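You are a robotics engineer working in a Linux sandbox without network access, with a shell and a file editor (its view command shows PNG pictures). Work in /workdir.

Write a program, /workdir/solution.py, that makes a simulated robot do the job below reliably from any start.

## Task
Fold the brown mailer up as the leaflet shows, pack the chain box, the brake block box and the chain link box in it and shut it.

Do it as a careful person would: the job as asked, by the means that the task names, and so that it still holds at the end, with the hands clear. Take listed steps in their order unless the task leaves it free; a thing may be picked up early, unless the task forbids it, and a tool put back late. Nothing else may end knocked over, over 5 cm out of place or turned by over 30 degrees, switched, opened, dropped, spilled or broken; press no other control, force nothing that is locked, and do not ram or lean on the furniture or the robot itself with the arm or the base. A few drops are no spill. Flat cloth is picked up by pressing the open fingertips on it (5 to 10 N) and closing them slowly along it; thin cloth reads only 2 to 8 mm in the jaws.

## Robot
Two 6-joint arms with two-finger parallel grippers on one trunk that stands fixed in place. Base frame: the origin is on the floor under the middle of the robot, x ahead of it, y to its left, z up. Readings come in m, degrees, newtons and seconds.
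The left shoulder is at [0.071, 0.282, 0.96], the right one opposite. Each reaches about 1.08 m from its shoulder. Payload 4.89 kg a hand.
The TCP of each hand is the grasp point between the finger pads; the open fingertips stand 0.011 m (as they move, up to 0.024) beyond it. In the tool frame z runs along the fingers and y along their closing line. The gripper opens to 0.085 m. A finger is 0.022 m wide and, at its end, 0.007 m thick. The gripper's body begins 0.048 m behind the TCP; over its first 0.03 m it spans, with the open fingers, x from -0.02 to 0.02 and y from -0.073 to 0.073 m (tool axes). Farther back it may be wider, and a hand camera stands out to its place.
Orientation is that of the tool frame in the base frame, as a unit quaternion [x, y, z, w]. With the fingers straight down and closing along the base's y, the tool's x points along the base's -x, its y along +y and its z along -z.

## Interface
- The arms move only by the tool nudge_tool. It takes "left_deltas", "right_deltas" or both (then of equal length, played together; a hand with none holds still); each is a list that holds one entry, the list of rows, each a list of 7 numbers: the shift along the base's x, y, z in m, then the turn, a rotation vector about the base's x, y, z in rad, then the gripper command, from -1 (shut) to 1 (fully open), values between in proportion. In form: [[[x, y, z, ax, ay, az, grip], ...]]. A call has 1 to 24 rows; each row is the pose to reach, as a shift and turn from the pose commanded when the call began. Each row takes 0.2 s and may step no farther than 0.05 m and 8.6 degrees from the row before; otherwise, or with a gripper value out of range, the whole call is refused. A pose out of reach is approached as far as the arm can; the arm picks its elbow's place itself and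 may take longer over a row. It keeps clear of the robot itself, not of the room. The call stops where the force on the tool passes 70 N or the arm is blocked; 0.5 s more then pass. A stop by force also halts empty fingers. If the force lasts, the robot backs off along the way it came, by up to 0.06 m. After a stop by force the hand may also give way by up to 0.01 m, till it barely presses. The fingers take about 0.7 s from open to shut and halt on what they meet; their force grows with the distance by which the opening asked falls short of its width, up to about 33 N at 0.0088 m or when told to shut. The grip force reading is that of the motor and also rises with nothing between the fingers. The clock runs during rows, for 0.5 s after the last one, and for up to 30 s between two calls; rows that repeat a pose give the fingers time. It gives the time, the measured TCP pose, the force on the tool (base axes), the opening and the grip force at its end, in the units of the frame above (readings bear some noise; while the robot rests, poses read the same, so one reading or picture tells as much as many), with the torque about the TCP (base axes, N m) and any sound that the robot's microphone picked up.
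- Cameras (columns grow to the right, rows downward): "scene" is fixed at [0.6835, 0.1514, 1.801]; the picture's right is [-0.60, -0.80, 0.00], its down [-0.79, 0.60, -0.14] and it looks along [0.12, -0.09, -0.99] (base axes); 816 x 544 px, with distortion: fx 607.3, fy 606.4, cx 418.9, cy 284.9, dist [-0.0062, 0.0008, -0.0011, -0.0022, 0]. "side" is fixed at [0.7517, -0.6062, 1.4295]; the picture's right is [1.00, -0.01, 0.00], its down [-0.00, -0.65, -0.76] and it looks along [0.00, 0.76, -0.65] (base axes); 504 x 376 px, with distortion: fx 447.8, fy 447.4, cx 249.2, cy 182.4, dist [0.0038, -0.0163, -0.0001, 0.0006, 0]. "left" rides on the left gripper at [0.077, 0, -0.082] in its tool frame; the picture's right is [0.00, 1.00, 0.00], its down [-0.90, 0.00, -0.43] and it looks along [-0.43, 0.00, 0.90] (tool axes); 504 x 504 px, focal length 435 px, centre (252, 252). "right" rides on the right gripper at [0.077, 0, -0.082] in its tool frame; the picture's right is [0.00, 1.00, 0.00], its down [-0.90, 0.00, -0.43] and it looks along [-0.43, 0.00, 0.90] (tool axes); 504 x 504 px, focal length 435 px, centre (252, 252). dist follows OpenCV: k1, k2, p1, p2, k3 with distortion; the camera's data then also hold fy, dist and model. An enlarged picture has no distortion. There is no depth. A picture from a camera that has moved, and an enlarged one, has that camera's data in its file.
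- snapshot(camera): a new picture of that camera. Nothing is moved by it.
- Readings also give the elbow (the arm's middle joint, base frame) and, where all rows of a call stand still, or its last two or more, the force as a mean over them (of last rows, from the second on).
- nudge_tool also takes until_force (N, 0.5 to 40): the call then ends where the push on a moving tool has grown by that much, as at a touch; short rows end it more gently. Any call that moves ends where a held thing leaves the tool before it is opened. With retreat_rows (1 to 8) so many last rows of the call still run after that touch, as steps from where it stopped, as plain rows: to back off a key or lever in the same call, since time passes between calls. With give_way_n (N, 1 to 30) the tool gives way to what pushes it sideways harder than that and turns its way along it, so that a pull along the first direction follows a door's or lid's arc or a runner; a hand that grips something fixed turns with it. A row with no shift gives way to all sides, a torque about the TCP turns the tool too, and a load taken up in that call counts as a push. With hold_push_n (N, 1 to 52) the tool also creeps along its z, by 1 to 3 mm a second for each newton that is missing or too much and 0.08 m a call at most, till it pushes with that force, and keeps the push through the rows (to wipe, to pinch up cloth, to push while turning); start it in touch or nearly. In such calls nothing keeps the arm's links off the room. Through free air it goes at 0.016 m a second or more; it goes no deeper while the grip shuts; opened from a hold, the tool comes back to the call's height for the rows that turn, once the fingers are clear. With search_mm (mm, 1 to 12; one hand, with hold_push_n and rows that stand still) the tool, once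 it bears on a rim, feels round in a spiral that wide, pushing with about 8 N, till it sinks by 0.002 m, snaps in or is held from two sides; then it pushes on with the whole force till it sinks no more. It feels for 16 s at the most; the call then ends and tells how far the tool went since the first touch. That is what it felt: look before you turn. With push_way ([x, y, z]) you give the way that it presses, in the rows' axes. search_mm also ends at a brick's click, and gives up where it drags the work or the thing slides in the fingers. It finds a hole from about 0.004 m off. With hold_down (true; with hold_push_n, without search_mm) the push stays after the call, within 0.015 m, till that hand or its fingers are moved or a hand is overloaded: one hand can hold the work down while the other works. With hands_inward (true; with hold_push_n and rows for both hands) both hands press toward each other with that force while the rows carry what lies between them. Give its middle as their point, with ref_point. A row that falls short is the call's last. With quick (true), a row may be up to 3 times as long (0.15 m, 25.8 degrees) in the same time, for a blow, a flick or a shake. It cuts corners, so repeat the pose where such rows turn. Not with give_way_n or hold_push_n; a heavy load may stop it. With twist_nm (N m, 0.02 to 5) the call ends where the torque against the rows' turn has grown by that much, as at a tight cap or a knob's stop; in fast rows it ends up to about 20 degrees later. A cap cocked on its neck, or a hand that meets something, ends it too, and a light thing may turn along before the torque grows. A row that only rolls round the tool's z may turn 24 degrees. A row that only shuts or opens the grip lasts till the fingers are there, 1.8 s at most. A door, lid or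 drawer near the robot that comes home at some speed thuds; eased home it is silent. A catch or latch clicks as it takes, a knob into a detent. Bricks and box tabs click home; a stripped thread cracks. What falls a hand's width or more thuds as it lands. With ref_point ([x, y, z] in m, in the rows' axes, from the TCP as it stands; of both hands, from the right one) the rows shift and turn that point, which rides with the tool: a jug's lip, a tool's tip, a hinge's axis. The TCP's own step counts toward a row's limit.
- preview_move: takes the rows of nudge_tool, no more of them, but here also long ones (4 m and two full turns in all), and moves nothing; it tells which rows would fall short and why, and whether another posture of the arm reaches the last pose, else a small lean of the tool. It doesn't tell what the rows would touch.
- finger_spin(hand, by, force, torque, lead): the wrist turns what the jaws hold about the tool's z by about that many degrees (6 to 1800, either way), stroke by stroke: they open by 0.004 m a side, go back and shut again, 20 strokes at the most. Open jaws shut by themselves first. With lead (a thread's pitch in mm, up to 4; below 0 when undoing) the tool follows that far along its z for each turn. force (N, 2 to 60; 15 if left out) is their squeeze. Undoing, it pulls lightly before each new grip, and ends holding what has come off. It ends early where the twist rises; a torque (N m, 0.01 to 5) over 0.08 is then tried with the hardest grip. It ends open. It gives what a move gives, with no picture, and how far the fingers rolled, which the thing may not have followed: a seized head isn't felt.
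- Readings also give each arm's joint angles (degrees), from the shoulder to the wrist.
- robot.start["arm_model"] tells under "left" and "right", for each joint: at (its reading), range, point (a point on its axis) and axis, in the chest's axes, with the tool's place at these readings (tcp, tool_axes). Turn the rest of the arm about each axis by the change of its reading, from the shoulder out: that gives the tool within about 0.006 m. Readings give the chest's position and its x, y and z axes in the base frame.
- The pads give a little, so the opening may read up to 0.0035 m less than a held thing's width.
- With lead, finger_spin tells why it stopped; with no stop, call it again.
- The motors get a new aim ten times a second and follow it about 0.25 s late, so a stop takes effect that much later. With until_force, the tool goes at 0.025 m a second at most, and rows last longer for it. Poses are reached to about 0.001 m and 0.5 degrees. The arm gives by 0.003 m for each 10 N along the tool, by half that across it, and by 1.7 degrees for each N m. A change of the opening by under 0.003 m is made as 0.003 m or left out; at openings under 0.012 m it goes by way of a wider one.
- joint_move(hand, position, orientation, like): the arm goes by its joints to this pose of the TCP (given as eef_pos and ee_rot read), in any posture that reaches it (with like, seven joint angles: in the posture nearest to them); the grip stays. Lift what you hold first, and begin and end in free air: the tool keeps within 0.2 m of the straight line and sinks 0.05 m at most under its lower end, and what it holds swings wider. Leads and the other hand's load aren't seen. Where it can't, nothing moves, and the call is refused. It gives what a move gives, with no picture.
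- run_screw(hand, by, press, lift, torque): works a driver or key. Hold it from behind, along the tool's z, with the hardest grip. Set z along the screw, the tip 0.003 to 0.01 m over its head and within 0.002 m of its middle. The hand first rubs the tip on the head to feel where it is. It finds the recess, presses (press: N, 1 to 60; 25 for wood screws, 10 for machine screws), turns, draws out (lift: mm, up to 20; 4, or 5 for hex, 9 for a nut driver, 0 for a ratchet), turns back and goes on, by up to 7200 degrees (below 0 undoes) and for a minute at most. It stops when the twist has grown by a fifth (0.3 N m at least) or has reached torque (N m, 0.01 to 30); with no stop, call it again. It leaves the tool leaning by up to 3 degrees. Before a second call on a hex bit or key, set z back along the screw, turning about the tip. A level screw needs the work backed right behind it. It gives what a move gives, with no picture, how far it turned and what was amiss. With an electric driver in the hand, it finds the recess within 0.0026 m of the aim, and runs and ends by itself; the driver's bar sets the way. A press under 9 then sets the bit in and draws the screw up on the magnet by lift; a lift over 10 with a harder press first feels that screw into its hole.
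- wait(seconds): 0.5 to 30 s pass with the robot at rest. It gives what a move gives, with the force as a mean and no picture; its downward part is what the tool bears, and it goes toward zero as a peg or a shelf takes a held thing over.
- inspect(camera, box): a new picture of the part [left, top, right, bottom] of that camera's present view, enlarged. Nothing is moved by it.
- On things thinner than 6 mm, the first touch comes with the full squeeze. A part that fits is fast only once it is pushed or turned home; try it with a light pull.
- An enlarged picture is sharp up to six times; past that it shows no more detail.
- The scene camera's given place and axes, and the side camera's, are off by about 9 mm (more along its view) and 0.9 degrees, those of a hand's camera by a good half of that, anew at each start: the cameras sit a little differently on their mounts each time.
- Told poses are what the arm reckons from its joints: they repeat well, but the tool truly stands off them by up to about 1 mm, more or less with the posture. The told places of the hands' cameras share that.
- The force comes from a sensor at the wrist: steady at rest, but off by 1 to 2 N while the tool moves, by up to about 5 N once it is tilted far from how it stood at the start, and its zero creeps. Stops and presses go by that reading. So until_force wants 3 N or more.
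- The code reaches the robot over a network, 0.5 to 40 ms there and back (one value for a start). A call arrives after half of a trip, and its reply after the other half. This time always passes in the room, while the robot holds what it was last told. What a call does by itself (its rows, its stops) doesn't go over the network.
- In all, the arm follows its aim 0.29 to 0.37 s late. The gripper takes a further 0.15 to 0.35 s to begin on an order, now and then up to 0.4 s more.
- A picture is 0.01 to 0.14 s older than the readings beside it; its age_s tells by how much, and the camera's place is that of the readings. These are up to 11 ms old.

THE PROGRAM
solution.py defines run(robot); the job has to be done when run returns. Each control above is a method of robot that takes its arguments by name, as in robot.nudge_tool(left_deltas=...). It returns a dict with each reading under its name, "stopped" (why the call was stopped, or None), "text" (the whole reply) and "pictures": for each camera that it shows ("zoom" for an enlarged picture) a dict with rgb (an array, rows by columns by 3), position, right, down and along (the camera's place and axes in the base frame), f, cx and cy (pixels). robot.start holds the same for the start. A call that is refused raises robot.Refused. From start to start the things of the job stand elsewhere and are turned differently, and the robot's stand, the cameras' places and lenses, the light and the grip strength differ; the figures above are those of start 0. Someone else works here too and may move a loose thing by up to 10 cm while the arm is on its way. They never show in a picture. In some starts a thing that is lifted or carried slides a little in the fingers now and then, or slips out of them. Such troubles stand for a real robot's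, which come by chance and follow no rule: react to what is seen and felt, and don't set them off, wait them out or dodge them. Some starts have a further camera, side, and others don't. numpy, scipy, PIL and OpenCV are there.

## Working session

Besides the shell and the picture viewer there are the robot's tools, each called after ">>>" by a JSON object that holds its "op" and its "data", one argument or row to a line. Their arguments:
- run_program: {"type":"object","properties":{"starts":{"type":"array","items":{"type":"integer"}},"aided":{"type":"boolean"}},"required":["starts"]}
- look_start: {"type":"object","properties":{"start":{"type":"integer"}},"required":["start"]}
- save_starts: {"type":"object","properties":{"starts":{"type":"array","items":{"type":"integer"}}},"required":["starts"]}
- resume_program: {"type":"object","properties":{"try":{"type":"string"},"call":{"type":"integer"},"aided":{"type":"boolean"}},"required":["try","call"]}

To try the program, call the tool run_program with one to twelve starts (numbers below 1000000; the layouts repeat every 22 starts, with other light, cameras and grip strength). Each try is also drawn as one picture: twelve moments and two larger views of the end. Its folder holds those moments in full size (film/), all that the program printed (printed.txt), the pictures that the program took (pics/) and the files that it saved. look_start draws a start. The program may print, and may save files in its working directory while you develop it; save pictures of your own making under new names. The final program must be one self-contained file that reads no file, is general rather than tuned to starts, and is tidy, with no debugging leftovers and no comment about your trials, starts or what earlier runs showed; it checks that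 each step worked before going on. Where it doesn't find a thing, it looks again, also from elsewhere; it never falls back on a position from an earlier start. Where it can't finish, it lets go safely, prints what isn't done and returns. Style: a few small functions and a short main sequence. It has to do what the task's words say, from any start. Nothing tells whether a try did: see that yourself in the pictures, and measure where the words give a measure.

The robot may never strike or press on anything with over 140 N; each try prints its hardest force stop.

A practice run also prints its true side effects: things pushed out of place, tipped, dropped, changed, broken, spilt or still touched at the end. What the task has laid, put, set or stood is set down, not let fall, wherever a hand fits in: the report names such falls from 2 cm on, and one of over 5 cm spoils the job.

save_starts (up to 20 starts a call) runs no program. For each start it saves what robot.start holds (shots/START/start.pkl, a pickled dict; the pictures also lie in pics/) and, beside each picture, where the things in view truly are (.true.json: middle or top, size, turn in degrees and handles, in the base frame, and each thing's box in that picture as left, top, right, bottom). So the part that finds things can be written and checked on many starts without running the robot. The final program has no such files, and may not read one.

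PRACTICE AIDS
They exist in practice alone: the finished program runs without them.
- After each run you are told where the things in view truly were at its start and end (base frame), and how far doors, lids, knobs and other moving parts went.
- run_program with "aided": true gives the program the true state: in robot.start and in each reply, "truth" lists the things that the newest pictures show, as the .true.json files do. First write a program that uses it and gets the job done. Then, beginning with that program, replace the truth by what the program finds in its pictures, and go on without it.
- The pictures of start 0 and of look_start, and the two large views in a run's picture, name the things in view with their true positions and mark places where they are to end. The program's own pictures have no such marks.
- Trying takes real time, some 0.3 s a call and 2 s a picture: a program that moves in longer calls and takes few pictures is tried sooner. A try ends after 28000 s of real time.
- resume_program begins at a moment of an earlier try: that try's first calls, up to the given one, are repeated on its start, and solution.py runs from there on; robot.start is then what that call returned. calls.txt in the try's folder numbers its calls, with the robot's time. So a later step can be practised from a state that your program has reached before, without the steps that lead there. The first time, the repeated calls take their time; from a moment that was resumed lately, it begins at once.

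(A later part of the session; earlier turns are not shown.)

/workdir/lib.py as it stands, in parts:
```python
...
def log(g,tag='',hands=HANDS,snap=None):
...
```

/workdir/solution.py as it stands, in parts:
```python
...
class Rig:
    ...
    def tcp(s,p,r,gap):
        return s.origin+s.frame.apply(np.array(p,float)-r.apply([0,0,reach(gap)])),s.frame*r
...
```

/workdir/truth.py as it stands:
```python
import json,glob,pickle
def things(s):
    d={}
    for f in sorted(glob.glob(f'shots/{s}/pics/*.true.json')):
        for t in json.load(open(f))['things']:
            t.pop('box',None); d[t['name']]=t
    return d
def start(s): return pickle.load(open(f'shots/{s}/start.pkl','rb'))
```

```bash
cd /workdir && mkdir -p src && cat > src/a_head.py <<'E'
"""Fold the flat mailer, pack the three cartons in it and shut it.

Lengths are in mm and angles in degrees. The steps work in the mailer's frame:
its origin is on the table under the middle of the mailer's floor, X runs
toward the lid, Y to the left and Z up.
"""
import itertools
import re

import cv2
import numpy as np
from scipy.optimize import least_squares
from scipy.spatial.transform import Rotation as Rot

TABLE = 740.0
HANDS = ('left', 'right')
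SIDE = {'left': 1, 'right': -1}
OTHER = {'left': 'right', 'right': 'left'}
EX, EY, EZ = np.eye(3)


class Failed(Exception):
    """A step did not work."""


# ---------------------------------------------------------------- geometry

def vec(*values):
    return np.array(values, float)


def unit(v):
    return np.asarray(v, float) / np.linalg.norm(v, axis=-1, keepdims=True)


def sin(angle):
    return np.sin(np.radians(angle))


def cos(angle):
    return np.cos(np.radians(angle))


def turn(axis, angle):
    return Rot.from_rotvec(unit(axis) * np.radians(angle))


def place(pose, points):
    """Base coordinates of points given in a frame (x, y, yaw) on the table."""
    x, y, yaw = pose
    return np.asarray(points) @ turn(EZ, yaw).as_matrix().T + (x, y, TABLE)


def unplace(pose, points):
    x, y, yaw = pose
    return (points - vec(x, y, TABLE)) @ turn(EZ, yaw).as_matrix()


def rectangle(x0, x1, y0, y1):
    return np.array([(x0, y0), (x1, y0), (x1, y1), (x0, y1)], float)


def rim(outline, z, step):
    """Points round a convex outline at height z, and their outward normals."""
    points, normals = [], []
    for a, b in zip(outline, np.roll(outline, -1, 0)):
        normal = unit((b[1] - a[1], a[0] - b[0], 0))
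        normal *= np.sign(normal[:2] @ (a - outline.mean(0)))
        count = round(np.linalg.norm(b - a) / step)
        points += [(*(a + (b - a) * (i + .5) / count), z) for i in range(count)]
        normals += [normal] * count
    return np.array(points), np.array(normals)


def within(outline, points, margin=0.0):
    """Which points lie in a convex outline that is grown by the margin."""
    normals = unit((np.roll(outline, -1, 0) - outline)[:, ::-1] * (1, -1))
    normals *= np.sign(normals[0] @ (outline[0] - outline.mean(0)))
    return (points[..., :2] @ normals.T < (outline * normals).sum(1) + margin).all(-1)


E
cat > src/b_model.py <<'E'
# -------------------------------------------------------- the mailer's shape

def die_cut():
    """The flat blank's panels as name: (parent, way outward, crease's place, outline)."""
    half_tuck = [(238, 77), (282.5, 77), (291, 75.3), (298, 70.6), (302.8, 63.4), (304.5, 55)]
    ear = np.array([(57.5, 90), (126, 90), (124, 117), (110, 141), (62, 141), (58, 137)])
    wing = np.array([(131, 82), (134, 100), (141, 113), (155, 128), (178, 145), (209, 145), (232, 82)])
    inner = np.array([(-53.5, 173.1), (53.5, 173.1), (50.5, 242), (-50.5, 242)])
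    panels = {
        'floor': (None, EX, 0, rectangle(-56.5, 56.5, -93.3, 93.3)),
        'front wall': ('floor', -EX, 56.5, rectangle(-127.5, -56.5, -90, 90)),
        'back wall': ('floor', EX, 56.5, rectangle(56.5, 129.6, -90, 90)),
        'lid': ('back wall', EX, 129.6, rectangle(129.6, 238, -82, 82)),
        'tuck flap': ('lid', EX, 238, np.array(half_tuck + [(x, -y) for x, y in half_tuck[::-1]]))}
    for side, s in SIDE.items():
        panels.update({
            f'{side} front ear': ('front wall', s * EY, 90, ear * (-1, s)),
            f'{side} back ear': ('back wall', s * EY, 90, ear * (1, s)),
            f'{side} wing': ('lid', s * EY, 82, wing * (1, s)),
            f'{side} outer wall': ('floor', s * EY, 93.3, rectangle(-57.5, 57.5, s * 93.3, s * 166.3)),
            f'{side} wall top': (f'{side} outer wall', s * EY, 166.3,
                                 rectangle(-57.5, 57.5, s * 166.3, s * 173.1)),
            f'{side} inner wall': (f'{side} wall top', s * EY, 173.1, inner * (1, s))})
    return panels


CARD = 3.0
PANELS = die_cut()
SLOTS = [rectangle(x - 11.5, x + 11.5, y - 2.3, y + 2.3) for x in (-29.5, 29.5) for y in (-86, 86)]


def blank_rim(step):
    """Points and normals along the flat blank's outline."""
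    points, normals = map(np.vstack, zip(*(rim(p[3], CARD, step) for p in PANELS.values())))
    free = ~np.any([within(p[3], points + 5 * normals) for p in PANELS.values()], 0)
    return points[free], normals[free]


def folded(folds):
    """Each panel's rotation and shift from where it lies in the flat blank."""
    moves = {None: (np.eye(3), np.zeros(3))}
    for name, (parent, way, crease, _) in PANELS.items():
        rotation, shift = moves[parent]
        fold = turn(np.cross(way, EZ), folds.get(name, 0)).as_matrix()
        pivot = way * crease + EZ * CARD / 2
        moves[name] = rotation @ fold, rotation @ (pivot - fold @ pivot) + shift
    return moves


E
cat > src/c_vision.py <<'E'
# ------------------------------------------------------------------ vision

class View:
    """A picture with its camera; error is how that camera is off its given place."""

    def __init__(self, camera, data, error):
        self.camera, self.data, self.error = camera, data, error
        self.rgb = np.asarray(data['rgb'], np.float32)
        self.shade = np.log(cv2.GaussianBlur(self.rgb.mean(2), (0, 0), .8) + 12)

    def stand(self):
        axes = np.array([self.data[k] for k in ('right', 'down', 'along')], float).T
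        position = 1000 * np.asarray(self.data['position']) + axes @ self.error[:3]
        return position, axes @ Rot.from_rotvec(np.radians(self.error[3:])).as_matrix()

    def project(self, points):
        position, axes = self.stand()
        local = (points - position) @ axes
        x, y = np.moveaxis(local[..., :2] / np.maximum(local[..., 2:], 1), -1, 0)
        if self.data.get('dist') is not None:
            k1, k2, p1, p2, k3 = self.data['dist']
            r = x * x + y * y
            grow = 1 + r * (k1 + r * (k2 + r * k3))
            x, y = (x * grow + 2 * p1 * x * y + p2 * (r + 2 * x * x),
                    y * grow + 2 * p2 * x * y + p1 * (r + 2 * y * y))
        return np.stack([self.data['cx'] + self.data['f'] * x,
                         self.data['cy'] + self.data.get('fy', self.data['f']) * y], -1) - .5

    def sample(self, image, points):
        """The image's values at a grid of base points; NaN outside the picture."""
        pixels = self.project(points).astype(np.float32)
        return cv2.remap(image, pixels, None, cv2.INTER_LINEAR, borderValue=(np.nan,) * 3)


def table_grid(x0, x1, y0, y1, step, height):
    """Level grid of base points; x grows along its columns and y along its rows."""
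    x, y = np.meshgrid(np.arange(x0, x1, step), np.arange(y0, y1, step))
    return np.dstack([x, y, np.full(x.shape, TABLE + height)])


def slopes(image, faint):
    """Gradient of an image, its length levelled off toward 1 above faint."""
    slope = np.nan_to_num(np.dstack(np.gradient(image)[::-1]))
    return (slope / np.sqrt((slope ** 2).sum(2, keepdims=True) + faint ** 2)).astype(np.float32)


def find_blank(view):
    """Pose of the pale flat blank anywhere on the table, and how well it matches."""
    step, half = 4, 80
    grid = table_grid(200, 1350, -600, 900, step, CARD)
    shade = view.sample(cv2.GaussianBlur(view.shade, (0, 0), 1), grid)
    field = slopes(cv2.GaussianBlur(shade, (0, 0), 1), .03)
    points, normals = blank_rim(step)
    found = []
    for yaw in range(-180, 180, 2):
        stencil = np.zeros((2 * half + 1, 2 * half + 1, 2), np.float32)
        x, y, _ = np.rint(turn(EZ, yaw).apply(points) / step + half).astype(int).T
        np.add.at(stencil, (y, x), -turn(EZ, yaw).apply(normals)[:, :2] / len(points))
        _, score, _, (column, row) = cv2.minMaxLoc(cv2.matchTemplate(field, stencil, cv2.TM_CCORR))
        found.append((score, (*grid[row + half, column + half, :2], yaw)))
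    score, pose = max(found)
    return np.array(pose), score


def trace(view, points, normals, span):
    """Pixels where the picture darkens most along the normals, and which of them are clear."""
    offsets = np.linspace(-span, span, 81)
    shade = view.sample(view.shade, points[:, None] + offsets[:, None] * normals[:, None])
    size = np.linalg.norm(view.project(points + normals) - view.project(points), axis=1) * span / 40
    drop = -cv2.GaussianBlur(np.gradient(shade, axis=1), (41, 1), .6 / np.median(size)) / size[:, None]
    peak = np.nan_to_num(drop).argmax(1)
    clear = (drop.max(1) > .03) & (peak % 80 > 0)
    return view.project(points + offsets[peak, None] * normals), clear


def fit_blank(views, pose, calibrate=(), spans=(20, 10, 5, 3)):
    """Fit the blank's pose to its outline in the views, and the named cameras' errors with it."""
    points, normals = blank_rim(4)
    errors = {view.camera: view.error for view in views if view.camera in calibrate}

    def misfit(values):
        terms = []
        for error, value in zip(errors.values(), values[3:].reshape(-1, 6)):
            error[:] = value
            terms.append(value / (6, 6, 6, .6, .6, .6))
        for view, pixels, across, clear in traces:
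            terms.append(((view.project(place(values[:3], points[clear])) - pixels) * across).sum(1))
        return np.concatenate([*terms, (values[:3] - pose) / 100])

    for span in spans:
        traces = []
        for view in views:
            edge, outward = place(pose, points), turn(EZ, pose[2]).apply(normals)
            pixels, clear = trace(view, edge, outward, span)
            along = unit(view.project(edge + np.cross(EZ, outward)) - view.project(edge))
            traces.append((view, pixels[clear], along[clear, ::-1] * (1, -1), clear))
        start = np.concatenate([pose, *errors.values()])
        values = least_squares(misfit, start, loss='cauchy', f_scale=span / 5).x
        misfit(values)
        pose = values[:3]
    return pose


E
cat > t1.py <<'E'
exec(''.join(open(f'src/{f}.py').read() for f in ('a_head','b_model','c_vision')))
from truth import *
import time
np.set_printoptions(precision=1,suppress=True)
for s in range(40):
    st=start(s); m=things(s)['brown mailer']; tp=vec(m['centre'][0]*1000,m['centre'][1]*1000,m['yaw']+90)
    t=time.time(); v=View('scene',st['pictures']['scene'],np.zeros(6)); p,sc=find_blank(v); t1=time.time()
    q=fit_blank([v],p,('scene',),(8,5))
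    print(s,tp,p-tp,round(sc,2),q-tp,v.error,round(t1-t,1),round(time.time()-t1,1))
E
python3 t1.py
```

```text
0 [781. 225.  16.] [7. 7. 0.] 0.81 [16.9 11.1  0.6] [-0.   0.4  4.1  0.2 -0.6  0. ] 0.9 0.0
1 [771. 308. -12.] [-7. 12.  0.] 0.9 [14.6  3.3  0.1] [ 0.   0.4  2.6  1.2  0.  -0. ] 0.9 0.0
2 [763. 290.  17.] [  5. -34.   1.] 0.81 [ 4.7 -2.7 -0.3] [ 0.  -0.1 -0.3  0.9 -1.1  0.1] 0.9 0.0
3 [758. 265. -16.] [14. 19.  0.] 0.86 [26.2  2.3 -0.6] [-0.   0.3  4.7  1.   0.2 -0. ] 0.9 0.0
4 [709. 219.  -4.] [ 3. 17.  0.] 0.84 [10.9 10.8 -0.9] [-0.   0.2 23.5  0.4  0.2 -0. ] 0.9 0.0
5 [755. 317.   6.] [ 5. -5.  0.] 0.85 [10.3  5.   0.2] [ 0.   0.2 25.6 -0.2 -0.8  0. ] 0.9 0.0
6 [755. 229.  15.] [ 5. 19. -1.] 0.87 [0.9 2.1 0.1] [ 0.   0.7  4.7 -0.7  0.2 -0. ] 0.9 0.0
7 [770. 287.  12.] [18.  1.  0.] 0.75 [17.7 -1.8 -0.1] [-0.   0.6 14.8 -0.  -0.   0. ] 1.0 0.0
8 [770. 237.  62.] [-6. -5.  0.] 0.84 [-0.6  5.6  0.9] [ 0.   0.4 28.6  0.7  0.1 -0. ] 1.0 0.0
9 [757. 157.   3.] [ 3. -5. -1.] 0.85 [13.1  0.4 -0.5] [-0.   0.3 24.7  0.5  0.4 -0.1] 1.0 0.0
10 [775. 222.  17.] [  5. -14.   1.] 0.87 [11.1 -8.   0.4] [-0.   1.2  9.2  0.4 -0.3  0.1] 1.0 0.0
11 [723. 216.  23.] [-3.  4. -1.] 0.82 [11.7 13.8 -0.4] [ 0.  -0.9 -5.  -0.1 -0.9  0.1] 1.0 0.0
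12 [752. 211.   0.] [-4.  1.  0.] 0.87 [ 7.5 -1.9  0.4] [ 0.   0.5 16.1  0.6  0.2 -0. ] 1.0 0.0
13 [760. 342.  -9.] [16. -6. -1.] 0.88 [17.2 -4.2 -0.5] [ 0.   0.4 16.6  0.2 -0.2  0. ] 1.0 0.0
14 [769. 220.   1.] [ 15. -20.  -1.] 0.78 [ 15.1 -11.6  -0.8] [ 0.   1.  11.3  0.2 -0.5  0.1] 1.0 0.0
15 [757. 110.   9.] [-1. -2. -1.] 0.86 [ 6.7 -9.8 -0.9] [-0.   0.8 11.4 -0.1  0.6 -0.1] 1.0 0.0
16 [792. 215.  11.] [ 4.  5. -1.] 0.85 [ 7.8  0.8 -0.8] [ 0.   0.5 23.7  0.2 -0.2  0. ] 1.0 0.0
17 [748. 270.  -7.] [ 12. -38.   1.] 0.74 [17.9 -9.1 -0.1] [ 0.   0.3 36.6  0.3 -1.4  0.1] 1.0 0.0
18 [738. 224. -10.] [-10.  12.   0.] 0.89 [13.8  5.   0.3] [-0.   0.3 26.5  1.2  0.1 -0. ] 1.0 0.0
19 [722. 280.  15.] [18.  4. -1.] 0.72 [14.9  0.5 -1. ] [-0.   0.2 39.6  0.  -0.2  0. ] 1.0 0.0
20 [756. 227. -20.] [-28. -11.   0.] 0.89 [ 8.7 -1.9  0.4] [-0.   0.5 15.9  2.   0.5 -0.1] 1.0 0.0
21 [733. 255.  11.] [  7. -31.   1.] 0.83 [26.1 -7.5  0. ] [ 0.   0.6 24.5  1.1 -0.   0. ] 0.9 0.0
22 [781. 225.  16.] [ -1. -17.   2.] 0.88 [10.3 -9.7  1.3] [-0.   0.6 10.6  0.6  0.5 -0.1] 1.0 0.0
23 [771. 308. -12.] [ 1. -8.  0.] 0.89 [17.2  1.2 -0.6] [-0.   0.7 15.9  0.8  0.5 -0.1] 1.0 0.0
24 [763. 290.  17.] [1. 6. 1.] 0.89 [7.4 4.  1.2] [-0.  -0.9 -3.8  0.2  0.2 -0.1] 0.9 0.0
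25 [758. 265. -16.] [10. -1. -2.] 0.85 [ 17.2 -11.3  -1. ] [ 0.   0.3 18.7  0.6 -0.2  0. ] 0.9 0.0
26 [709. 219.  -4.] [15. -3.  0.] 0.87 [20.1  0.3 -0.6] [ 0.   0.3  1.4  0.4  0.1 -0. ] 0.9 0.0
27 [754. 318.   6.] [-2. -2.  0.] 0.89 [14.1 -6.4 -0.2] [ 0.   0.6  3.3  0.8 -0.2  0. ] 0.9 0.0
28 [755. 229.  15.] [ 5. -1. -1.] 0.87 [11.6  4.5 -0.4] [-0.   1.3  7.4  0.6 -0.   0. ] 0.9 0.0
29 [770. 287.  12.] [18.  1.  0.] 0.85 [ 6.9 -2.6  0.6] [ 0.   0.9  5.3  0.6 -0.1  0. ] 0.9 0.0
30 [770. 237.  62.] [-2. -1. -2.] 0.87 [12.6  2.7 -0.9] [-0.   0.8  7.1  0.7  0.4 -0.1] 0.9 0.0
31 [757. 157.   3.] [-1.  7. -1.] 0.86 [21.6  4.1 -0.7] [-0.   0.2 23.6  0.8  0.6 -0. ] 0.9 0.0
32 [775. 222.  17.] [-3. 14.  1.] 0.81 [14.  16.1  1.4] [ 0.   0.5 26.1  0.4 -0.7  0.1] 0.9 0.0
33 [723. 216.  23.] [ 1. -8. -1.] 0.89 [17.5  6.7 -0.2] [ 0.   0.9  7.7 -0.1 -1.2  0.1] 0.9 0.0
34 [752. 211.   0.] [ 8. 13.  0.] 0.88 [12.2 -7.7 -0.7] [-0.   0.7  1.9 -0.6  0.9 -0.1] 0.9 0.0
35 [760. 342.  -9.] [12.  2. -1.] 0.86 [17.1 -4.6 -0. ] [-0.   0.2 24.1  0.3  0.1 -0. ] 0.9 0.0
36 [770. 220.   1.] [2. 0. 1.] 0.88 [8.5 2.9 0.2] [ 0.   0.7 17.3  0.3 -0.1  0. ] 0.9 0.0
37 [757. 110.   9.] [15.  2. -1.] 0.86 [22.  -3.9 -0.5] [-0.   0.2 25.   0.5 -0.2  0. ] 0.9 0.0
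38 [792. 215.  11.] [-16.  13.  -1.] 0.84 [13.1  4.6 -1.2] [ 0.   0.1 37.9  1.4 -0.4  0. ] 0.9 0.0
39 [748. 270.  -7.] [  8. -22.   1.] 0.67 [14.7  4.9 -0. ] [ 0.   1.3  4.7 -0.7 -0.8  0.1] 0.9 0.0
```

```bash
cd /workdir && python3 - <<'E'
from truth import *
print({(n,tuple(things(s)[n]['size'])) for s in range(40) for n in ('brown mailer','chain box','brake block box','chain link box') if n in things(s)})
E
cat > src/d_rig.py <<'E'
# ---------------------------------------------------------------- the robot

def aim(fingers, camera_side):
    """Tool orientation from the way the fingers point and the side the camera is on."""
    z = unit(fingers)
    y = unit(np.cross(z, camera_side))
    return Rot.from_matrix(np.column_stack([np.cross(y, z), y, z]))


DOWN = aim(-EZ, -EX)


def leaning(hand, across, ahead=0):
    """Fingers down, tilted toward the other hand and away from the robot."""
    return turn(EY, -ahead) * turn(EX, -SIDE[hand] * across) * DOWN


def finger_length(gap):
    """How far the fingertips stand beyond the TCP."""
    return np.interp(gap, (0, 15, 25, 40, 55, 70, 85), (24, 24.2, 24, 22.7, 20.4, 16.7, 11))


def at(tip=None, rot=None, gap=None):
    """A waypoint for the fingertips in the mailer's frame; what is left out stays as it is."""
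    return None if tip is None else np.array(tip, float), rot, gap


def jaws(gap, rows=3):
    """Waypoints that set the opening and give the fingers time."""
    return [at(gap=gap)] * rows


class Rig:
    """The robot, with what it knows of its cameras and of the mailer."""

    def __init__(self, robot):
        self.robot, self.reply = robot, robot.start
        self.pose, self.folds = np.zeros(3), {}
        self.errors = {camera: np.zeros(6) for camera in robot.start['pictures']}
        self.tcp, self.rot = {}, {}
        self.gap = {hand: min(85, self.opening(hand)) for hand in HANDS}
        self.clicks = 0
        for hand in HANDS:
            self.sync(hand)

    @property
    def frame(self):
        return turn(EZ, self.pose[2])

    def opening(self, hand):
        return 1000 * self.reply[f'{hand}_opening']

    def force(self, hand):
        return self.frame.inv().apply(self.reply[f'{hand}_ft_force'])

    def sync(self, hand):
        """Work out the commanded pose from the readings, allowing for the arm's give."""
        force = np.array(self.reply[f'{hand}_ft_force'])
        rot = self.rot[hand] = Rot.from_quat(self.reply[f'{hand}_ee_rot'])
        give = rot.apply(rot.inv().apply(force) * (.29, .29, .5)) * (np.linalg.norm(force) > 4)
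        self.tcp[hand] = 1000 * np.array(self.reply[f'{hand}_eef_pos']) - give

    def aimed(self, hand):
        """The waypoint that the hand was last sent to."""
        tip = self.tcp[hand] + self.rot[hand].apply(EZ * finger_length(self.gap[hand]))
        return unplace(self.pose, tip), self.frame.inv() * self.rot[hand], self.gap[hand]

    def tip(self, hand):
        """Where the fingertips are measured to be."""
        fingers = Rot.from_quat(self.reply[f'{hand}_ee_rot']).apply(EZ * finger_length(self.opening(hand)))
        return unplace(self.pose, 1000 * np.array(self.reply[f'{hand}_eef_pos']) + fingers)

    def rows(self, paths, speed, spin):
        """Cut the hands' paths into rows of (TCP, orientation, opening) in the base frame."""
        rows, here = [], {hand: self.aimed(hand) for hand in paths}
        for goals in itertools.zip_longest(*paths.values(), fillvalue=at()):
            there = {hand: [old if new is None else new for old, new in zip(here[hand], goal)]
                     for hand, goal in zip(paths, goals)}
            swing = {hand: (there[hand][1] * here[hand][1].inv()).as_rotvec() for hand in paths}
            seconds = max(max(np.linalg.norm(there[hand][0] - here[hand][0]) / speed,
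                              np.degrees(np.linalg.norm(swing[hand])) / spin) for hand in paths)
            count = max(1, int(np.ceil(seconds / .2 - 1e-6)))
            for t in np.arange(1, count + 1) / count:
                row = {}
                for hand in paths:
                    tip, gap = (here[hand][i] + t * (there[hand][i] - here[hand][i]) for i in (0, 2))
                    rot = self.frame * Rot.from_rotvec(t * swing[hand]) * here[hand][1]
                    row[hand] = place(self.pose, tip) - rot.apply(EZ * finger_length(gap)), rot, gap
                rows.append(row)
            here = there
        return rows

    def send(self, rows, options):
        deltas = {f'{hand}_deltas': [[
            [*((tcp - self.tcp[hand]) / 1000).tolist(), *(rot * self.rot[hand].inv()).as_rotvec().tolist(),
             float(np.clip(gap / 42.5 - 1, -1, 1))] for tcp, rot, gap in (row[hand] for row in rows)]]
            for hand in rows[0]}
        self.reply = self.robot.nudge_tool(**deltas, **options)
        self.clicks += sum(line.count('click') for line in re.findall('heard:.*', self.reply['text']))
        for hand, last in rows[-1].items():
            self.tcp[hand], self.rot[hand], self.gap[hand] = last

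    def move(self, paths, speed=150, spin=40, **options):
        """Move hands through their waypoints. False tells that an awaited touch ended the move."""
        rows, restarts = self.rows(paths, speed, spin), 0
        while rows:
            self.send(rows[:24], options)
            text, done = self.reply['text'], 24
            if self.reply['stopped'] or 'out of reach' in text:
                for hand in paths:
                    self.sync(hand)
                if 'as much as was asked' in text:
                    return False
                if 'held thing' not in text or restarts > 5:
                    raise Failed(f"the arm was stopped ({self.reply['stopped'] or 'out of reach'})")
                done, restarts = int(re.search(r'in row (\d+)', text)[1]) - 1, restarts + 1
            rows = rows[done:]
        for hand in paths:
            off = np.linalg.norm(self.tip(hand) - self.aimed(hand)[0])
            if 'hold_push_n' in options or off > 2.2 and np.linalg.norm(self.force(hand)) < 4:
                self.sync(hand)
        return True

    def go(self, hand, *path, **options):
        return self.move({hand: path}, **options)

    def shift(self, hand, by, **options):
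        return self.go(hand, at(self.aimed(hand)[0] + by), **options)

    def press(self, hand, force, rows=5, gap=None, **options):
        self.go(hand, *jaws(gap, rows), hold_push_n=force, push_way=[0, 0, -1], **options)

    def wait(self, seconds):
        self.reply = self.robot.wait(seconds=seconds)

    def snapshot(self, camera):
        return View(camera, self.robot.snapshot(camera=camera)['pictures'][camera], self.errors[camera])

    def close_up(self, camera, middle, radius):
        """An enlarged view from a fixed camera of the surroundings of a base point."""
        whole = View(camera, self.robot.start['pictures'][camera], self.errors[camera])
        size = whole.data['f'] * radius / np.linalg.norm(middle - whole.stand()[0])
        box = np.clip(whole.project(middle) + vec(-size, size)[:, None], 0, whole.shade.shape[::-1])
        reply = self.robot.inspect(camera=camera, box=box.astype(int).ravel().tolist())
        return View(camera, reply['pictures']['zoom'], self.errors[camera])


def viewpoint(target, rot, distance):
    """The waypoint at which a hand's camera looks at the target from this distance."""
    camera, sight = vec(77, 0, -82), vec(-.43, 0, .9)
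    return at(target + rot.apply(EZ * finger_length(0) - camera - sight * distance), rot)


E
cat > src/z_dev.py <<'E'


# ---- dev only
import sys, pickle, time as _time
np.set_printoptions(precision=1, suppress=True, linewidth=200)
def say(*a):
    with open('log.txt', 'a') as f: print(*a, file=f)
def short(n): return ''.join(w[0] for w in n.replace('brown mailer ','').replace('lid wing','wing').split())
class Spy:
    def __init__(s, robot):
        s.r=robot; s.start=robot.start; s.Refused=robot.Refused; s.n=0; s.state={}; s.rig=None; s.truth={}; s.note(robot.start)
    def note(s,r):
        for t in r.get('truth',[]): s.truth[t['name']]=dict(t,call=s.n)
    def true_pose(s):
        m=s.truth.get('brown mailer')
        return m and vec(m['centre'][0]*1000,m['centre'][1]*1000,(m['yaw']+270)%360-180)
    def true_folds(s): return {k[13:].replace('lid wing','wing'):t['now'] for k,t in s.truth.items() if 'now' in t}
    def __getattr__(s, name):
        def call(**kw):
            r=getattr(s.r,name)(**kw); s.n+=1; s.note(r); g=s.rig
            f=sys._getframe(1)
            while 'self' in f.f_locals or f.f_code.co_name.startswith('<'): f=f.f_back
            o=f"{s.n} {f.f_code.co_name}:{f.f_lineno-f.f_code.co_firstlineno}"+('' if name=='nudge_tool' else ' '+name[:4]+' '+kw.get('camera',''))
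            j=lambda v:','.join(str(round(x)) for x in v)
            if g and 'left_eef_pos' in r:
                old=g.reply; g.reply=r
                for h in HANDS:
                    if h+'_deltas' in kw or np.linalg.norm(g.force(h))>40:
                        o+=f" {h[0].upper()}({j(g.tip(h))})"+(f" F({j(g.force(h))})" if np.linalg.norm(g.force(h))>2.5 else '')+(f" o{g.opening(h):.1f}" if g.opening(h)>.5 else '')
                g.reply=old
            n={short(k):str(round(v)) for k,v in s.true_folds().items()}
            if g and s.truth.get('brown mailer'):
                p=s.true_pose(); n['M']=j(unplace(g.pose,vec(*p[:2],TABLE))[:2])+f",{p[2]-g.pose[2]:.0f}".replace('-0','0')+(f"t{s.truth['brown mailer']['tilt']}" if s.truth['brown mailer']['tilt'] else '')
            o+=''.join(f' {k}={v}' for k,v in sorted(n.items()) if s.state.get(k,'0')!=v); s.state.update(n)
            if name in ('nudge_tool','wait','joint_move'):
                extra=[l for l in r['text'].split('\n') if not l.startswith(('left_','right_','chest','time','stops so','truth')) and 'joints allow' not in l]
                if extra: o+=' >> '+' | '.join(extra)[:160]
            say(o)
            for c,p in r.get('pictures',{}).items(): p['call']=s.n
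            return r
        return call
def dump(g,views,tag,**more):
    s=g.robot
    pickle.dump(dict(views=[(v.camera,{**v.data,'rgb':cv2.imencode('.png',v.data['rgb'])[1]},v.error.copy()) for v in views],pose=g.pose,folds=dict(g.folds),
        true_pose=s.true_pose(),true_folds=s.true_folds(),truth=s.truth,hands={h:g.aimed(h) for h in HANDS},**more),open(f'v_{s.n:03}_{tag}.pkl','wb'))
_Rig=Rig
class Rig(_Rig):
    def __init__(s,robot):
        spy=Spy(robot); super().__init__(spy); spy.rig=s
E
cat > exp.py <<'E'
def run(robot):
    g=Rig(robot)
    g.move({h:[at((450,SIDE[h]*480+50,300),DOWN,0)] for h in HANDS},speed=220)
    v=g.snapshot('scene'); g.pose,sc=find_blank(v); say(g.pose,sc)
    views=[v,g.close_up('scene',place(g.pose,(80,0,0)),300)]
    if 'side' in g.errors: views.append(g.close_up('side',place(g.pose,(80,0,0)),300))
    B=g.frame.inv()
    for h in HANDS:
        s=SIDE[h]; home=g.aimed(h)
        for yaw,tilt,t,d in ((-90,0,(20,s*40,0),380),(0,0,(20,0,0),400),(70,-20,(0,s*60,0),330)) if h=='left' else ((-90,5,(20,s*40,0),380),(-20,10,(20,s*60,0),400)):
            g.go(h,viewpoint(vec(*t),B*turn(EZ,s*yaw)*leaning(h,0,tilt),d),at(),speed=220); views.append(g.snapshot(h))
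        g.go(h,home,speed=220)
    dump(g,views,'cal')
    g.pose=fit_blank(views[1:],g.pose,g.errors); say(g.pose,g.robot.true_pose(),g.errors)
E
cat > mk.sh <<'E'
#!/bin/sh
# mk.sh: final build; mk.sh dev: with logging; mk.sh exp: with logging and exp.py's run
cd /workdir; case "$1" in dev) cat src/[a-z]_*.py;; exp) cat src/[a-z]_*.py exp.py;; *) cat src/[a-y]_*.py;; esac > solution.py
E
sh mk.sh exp
```

```text
{('brake block box', (0.085, 0.048, 0.018)), ('chain link box', (0.066, 0.042, 0.017)), ('brown mailer', (0.186, 0.113, 0.003)), ('chain box', (0.115, 0.052, 0.018))}
```

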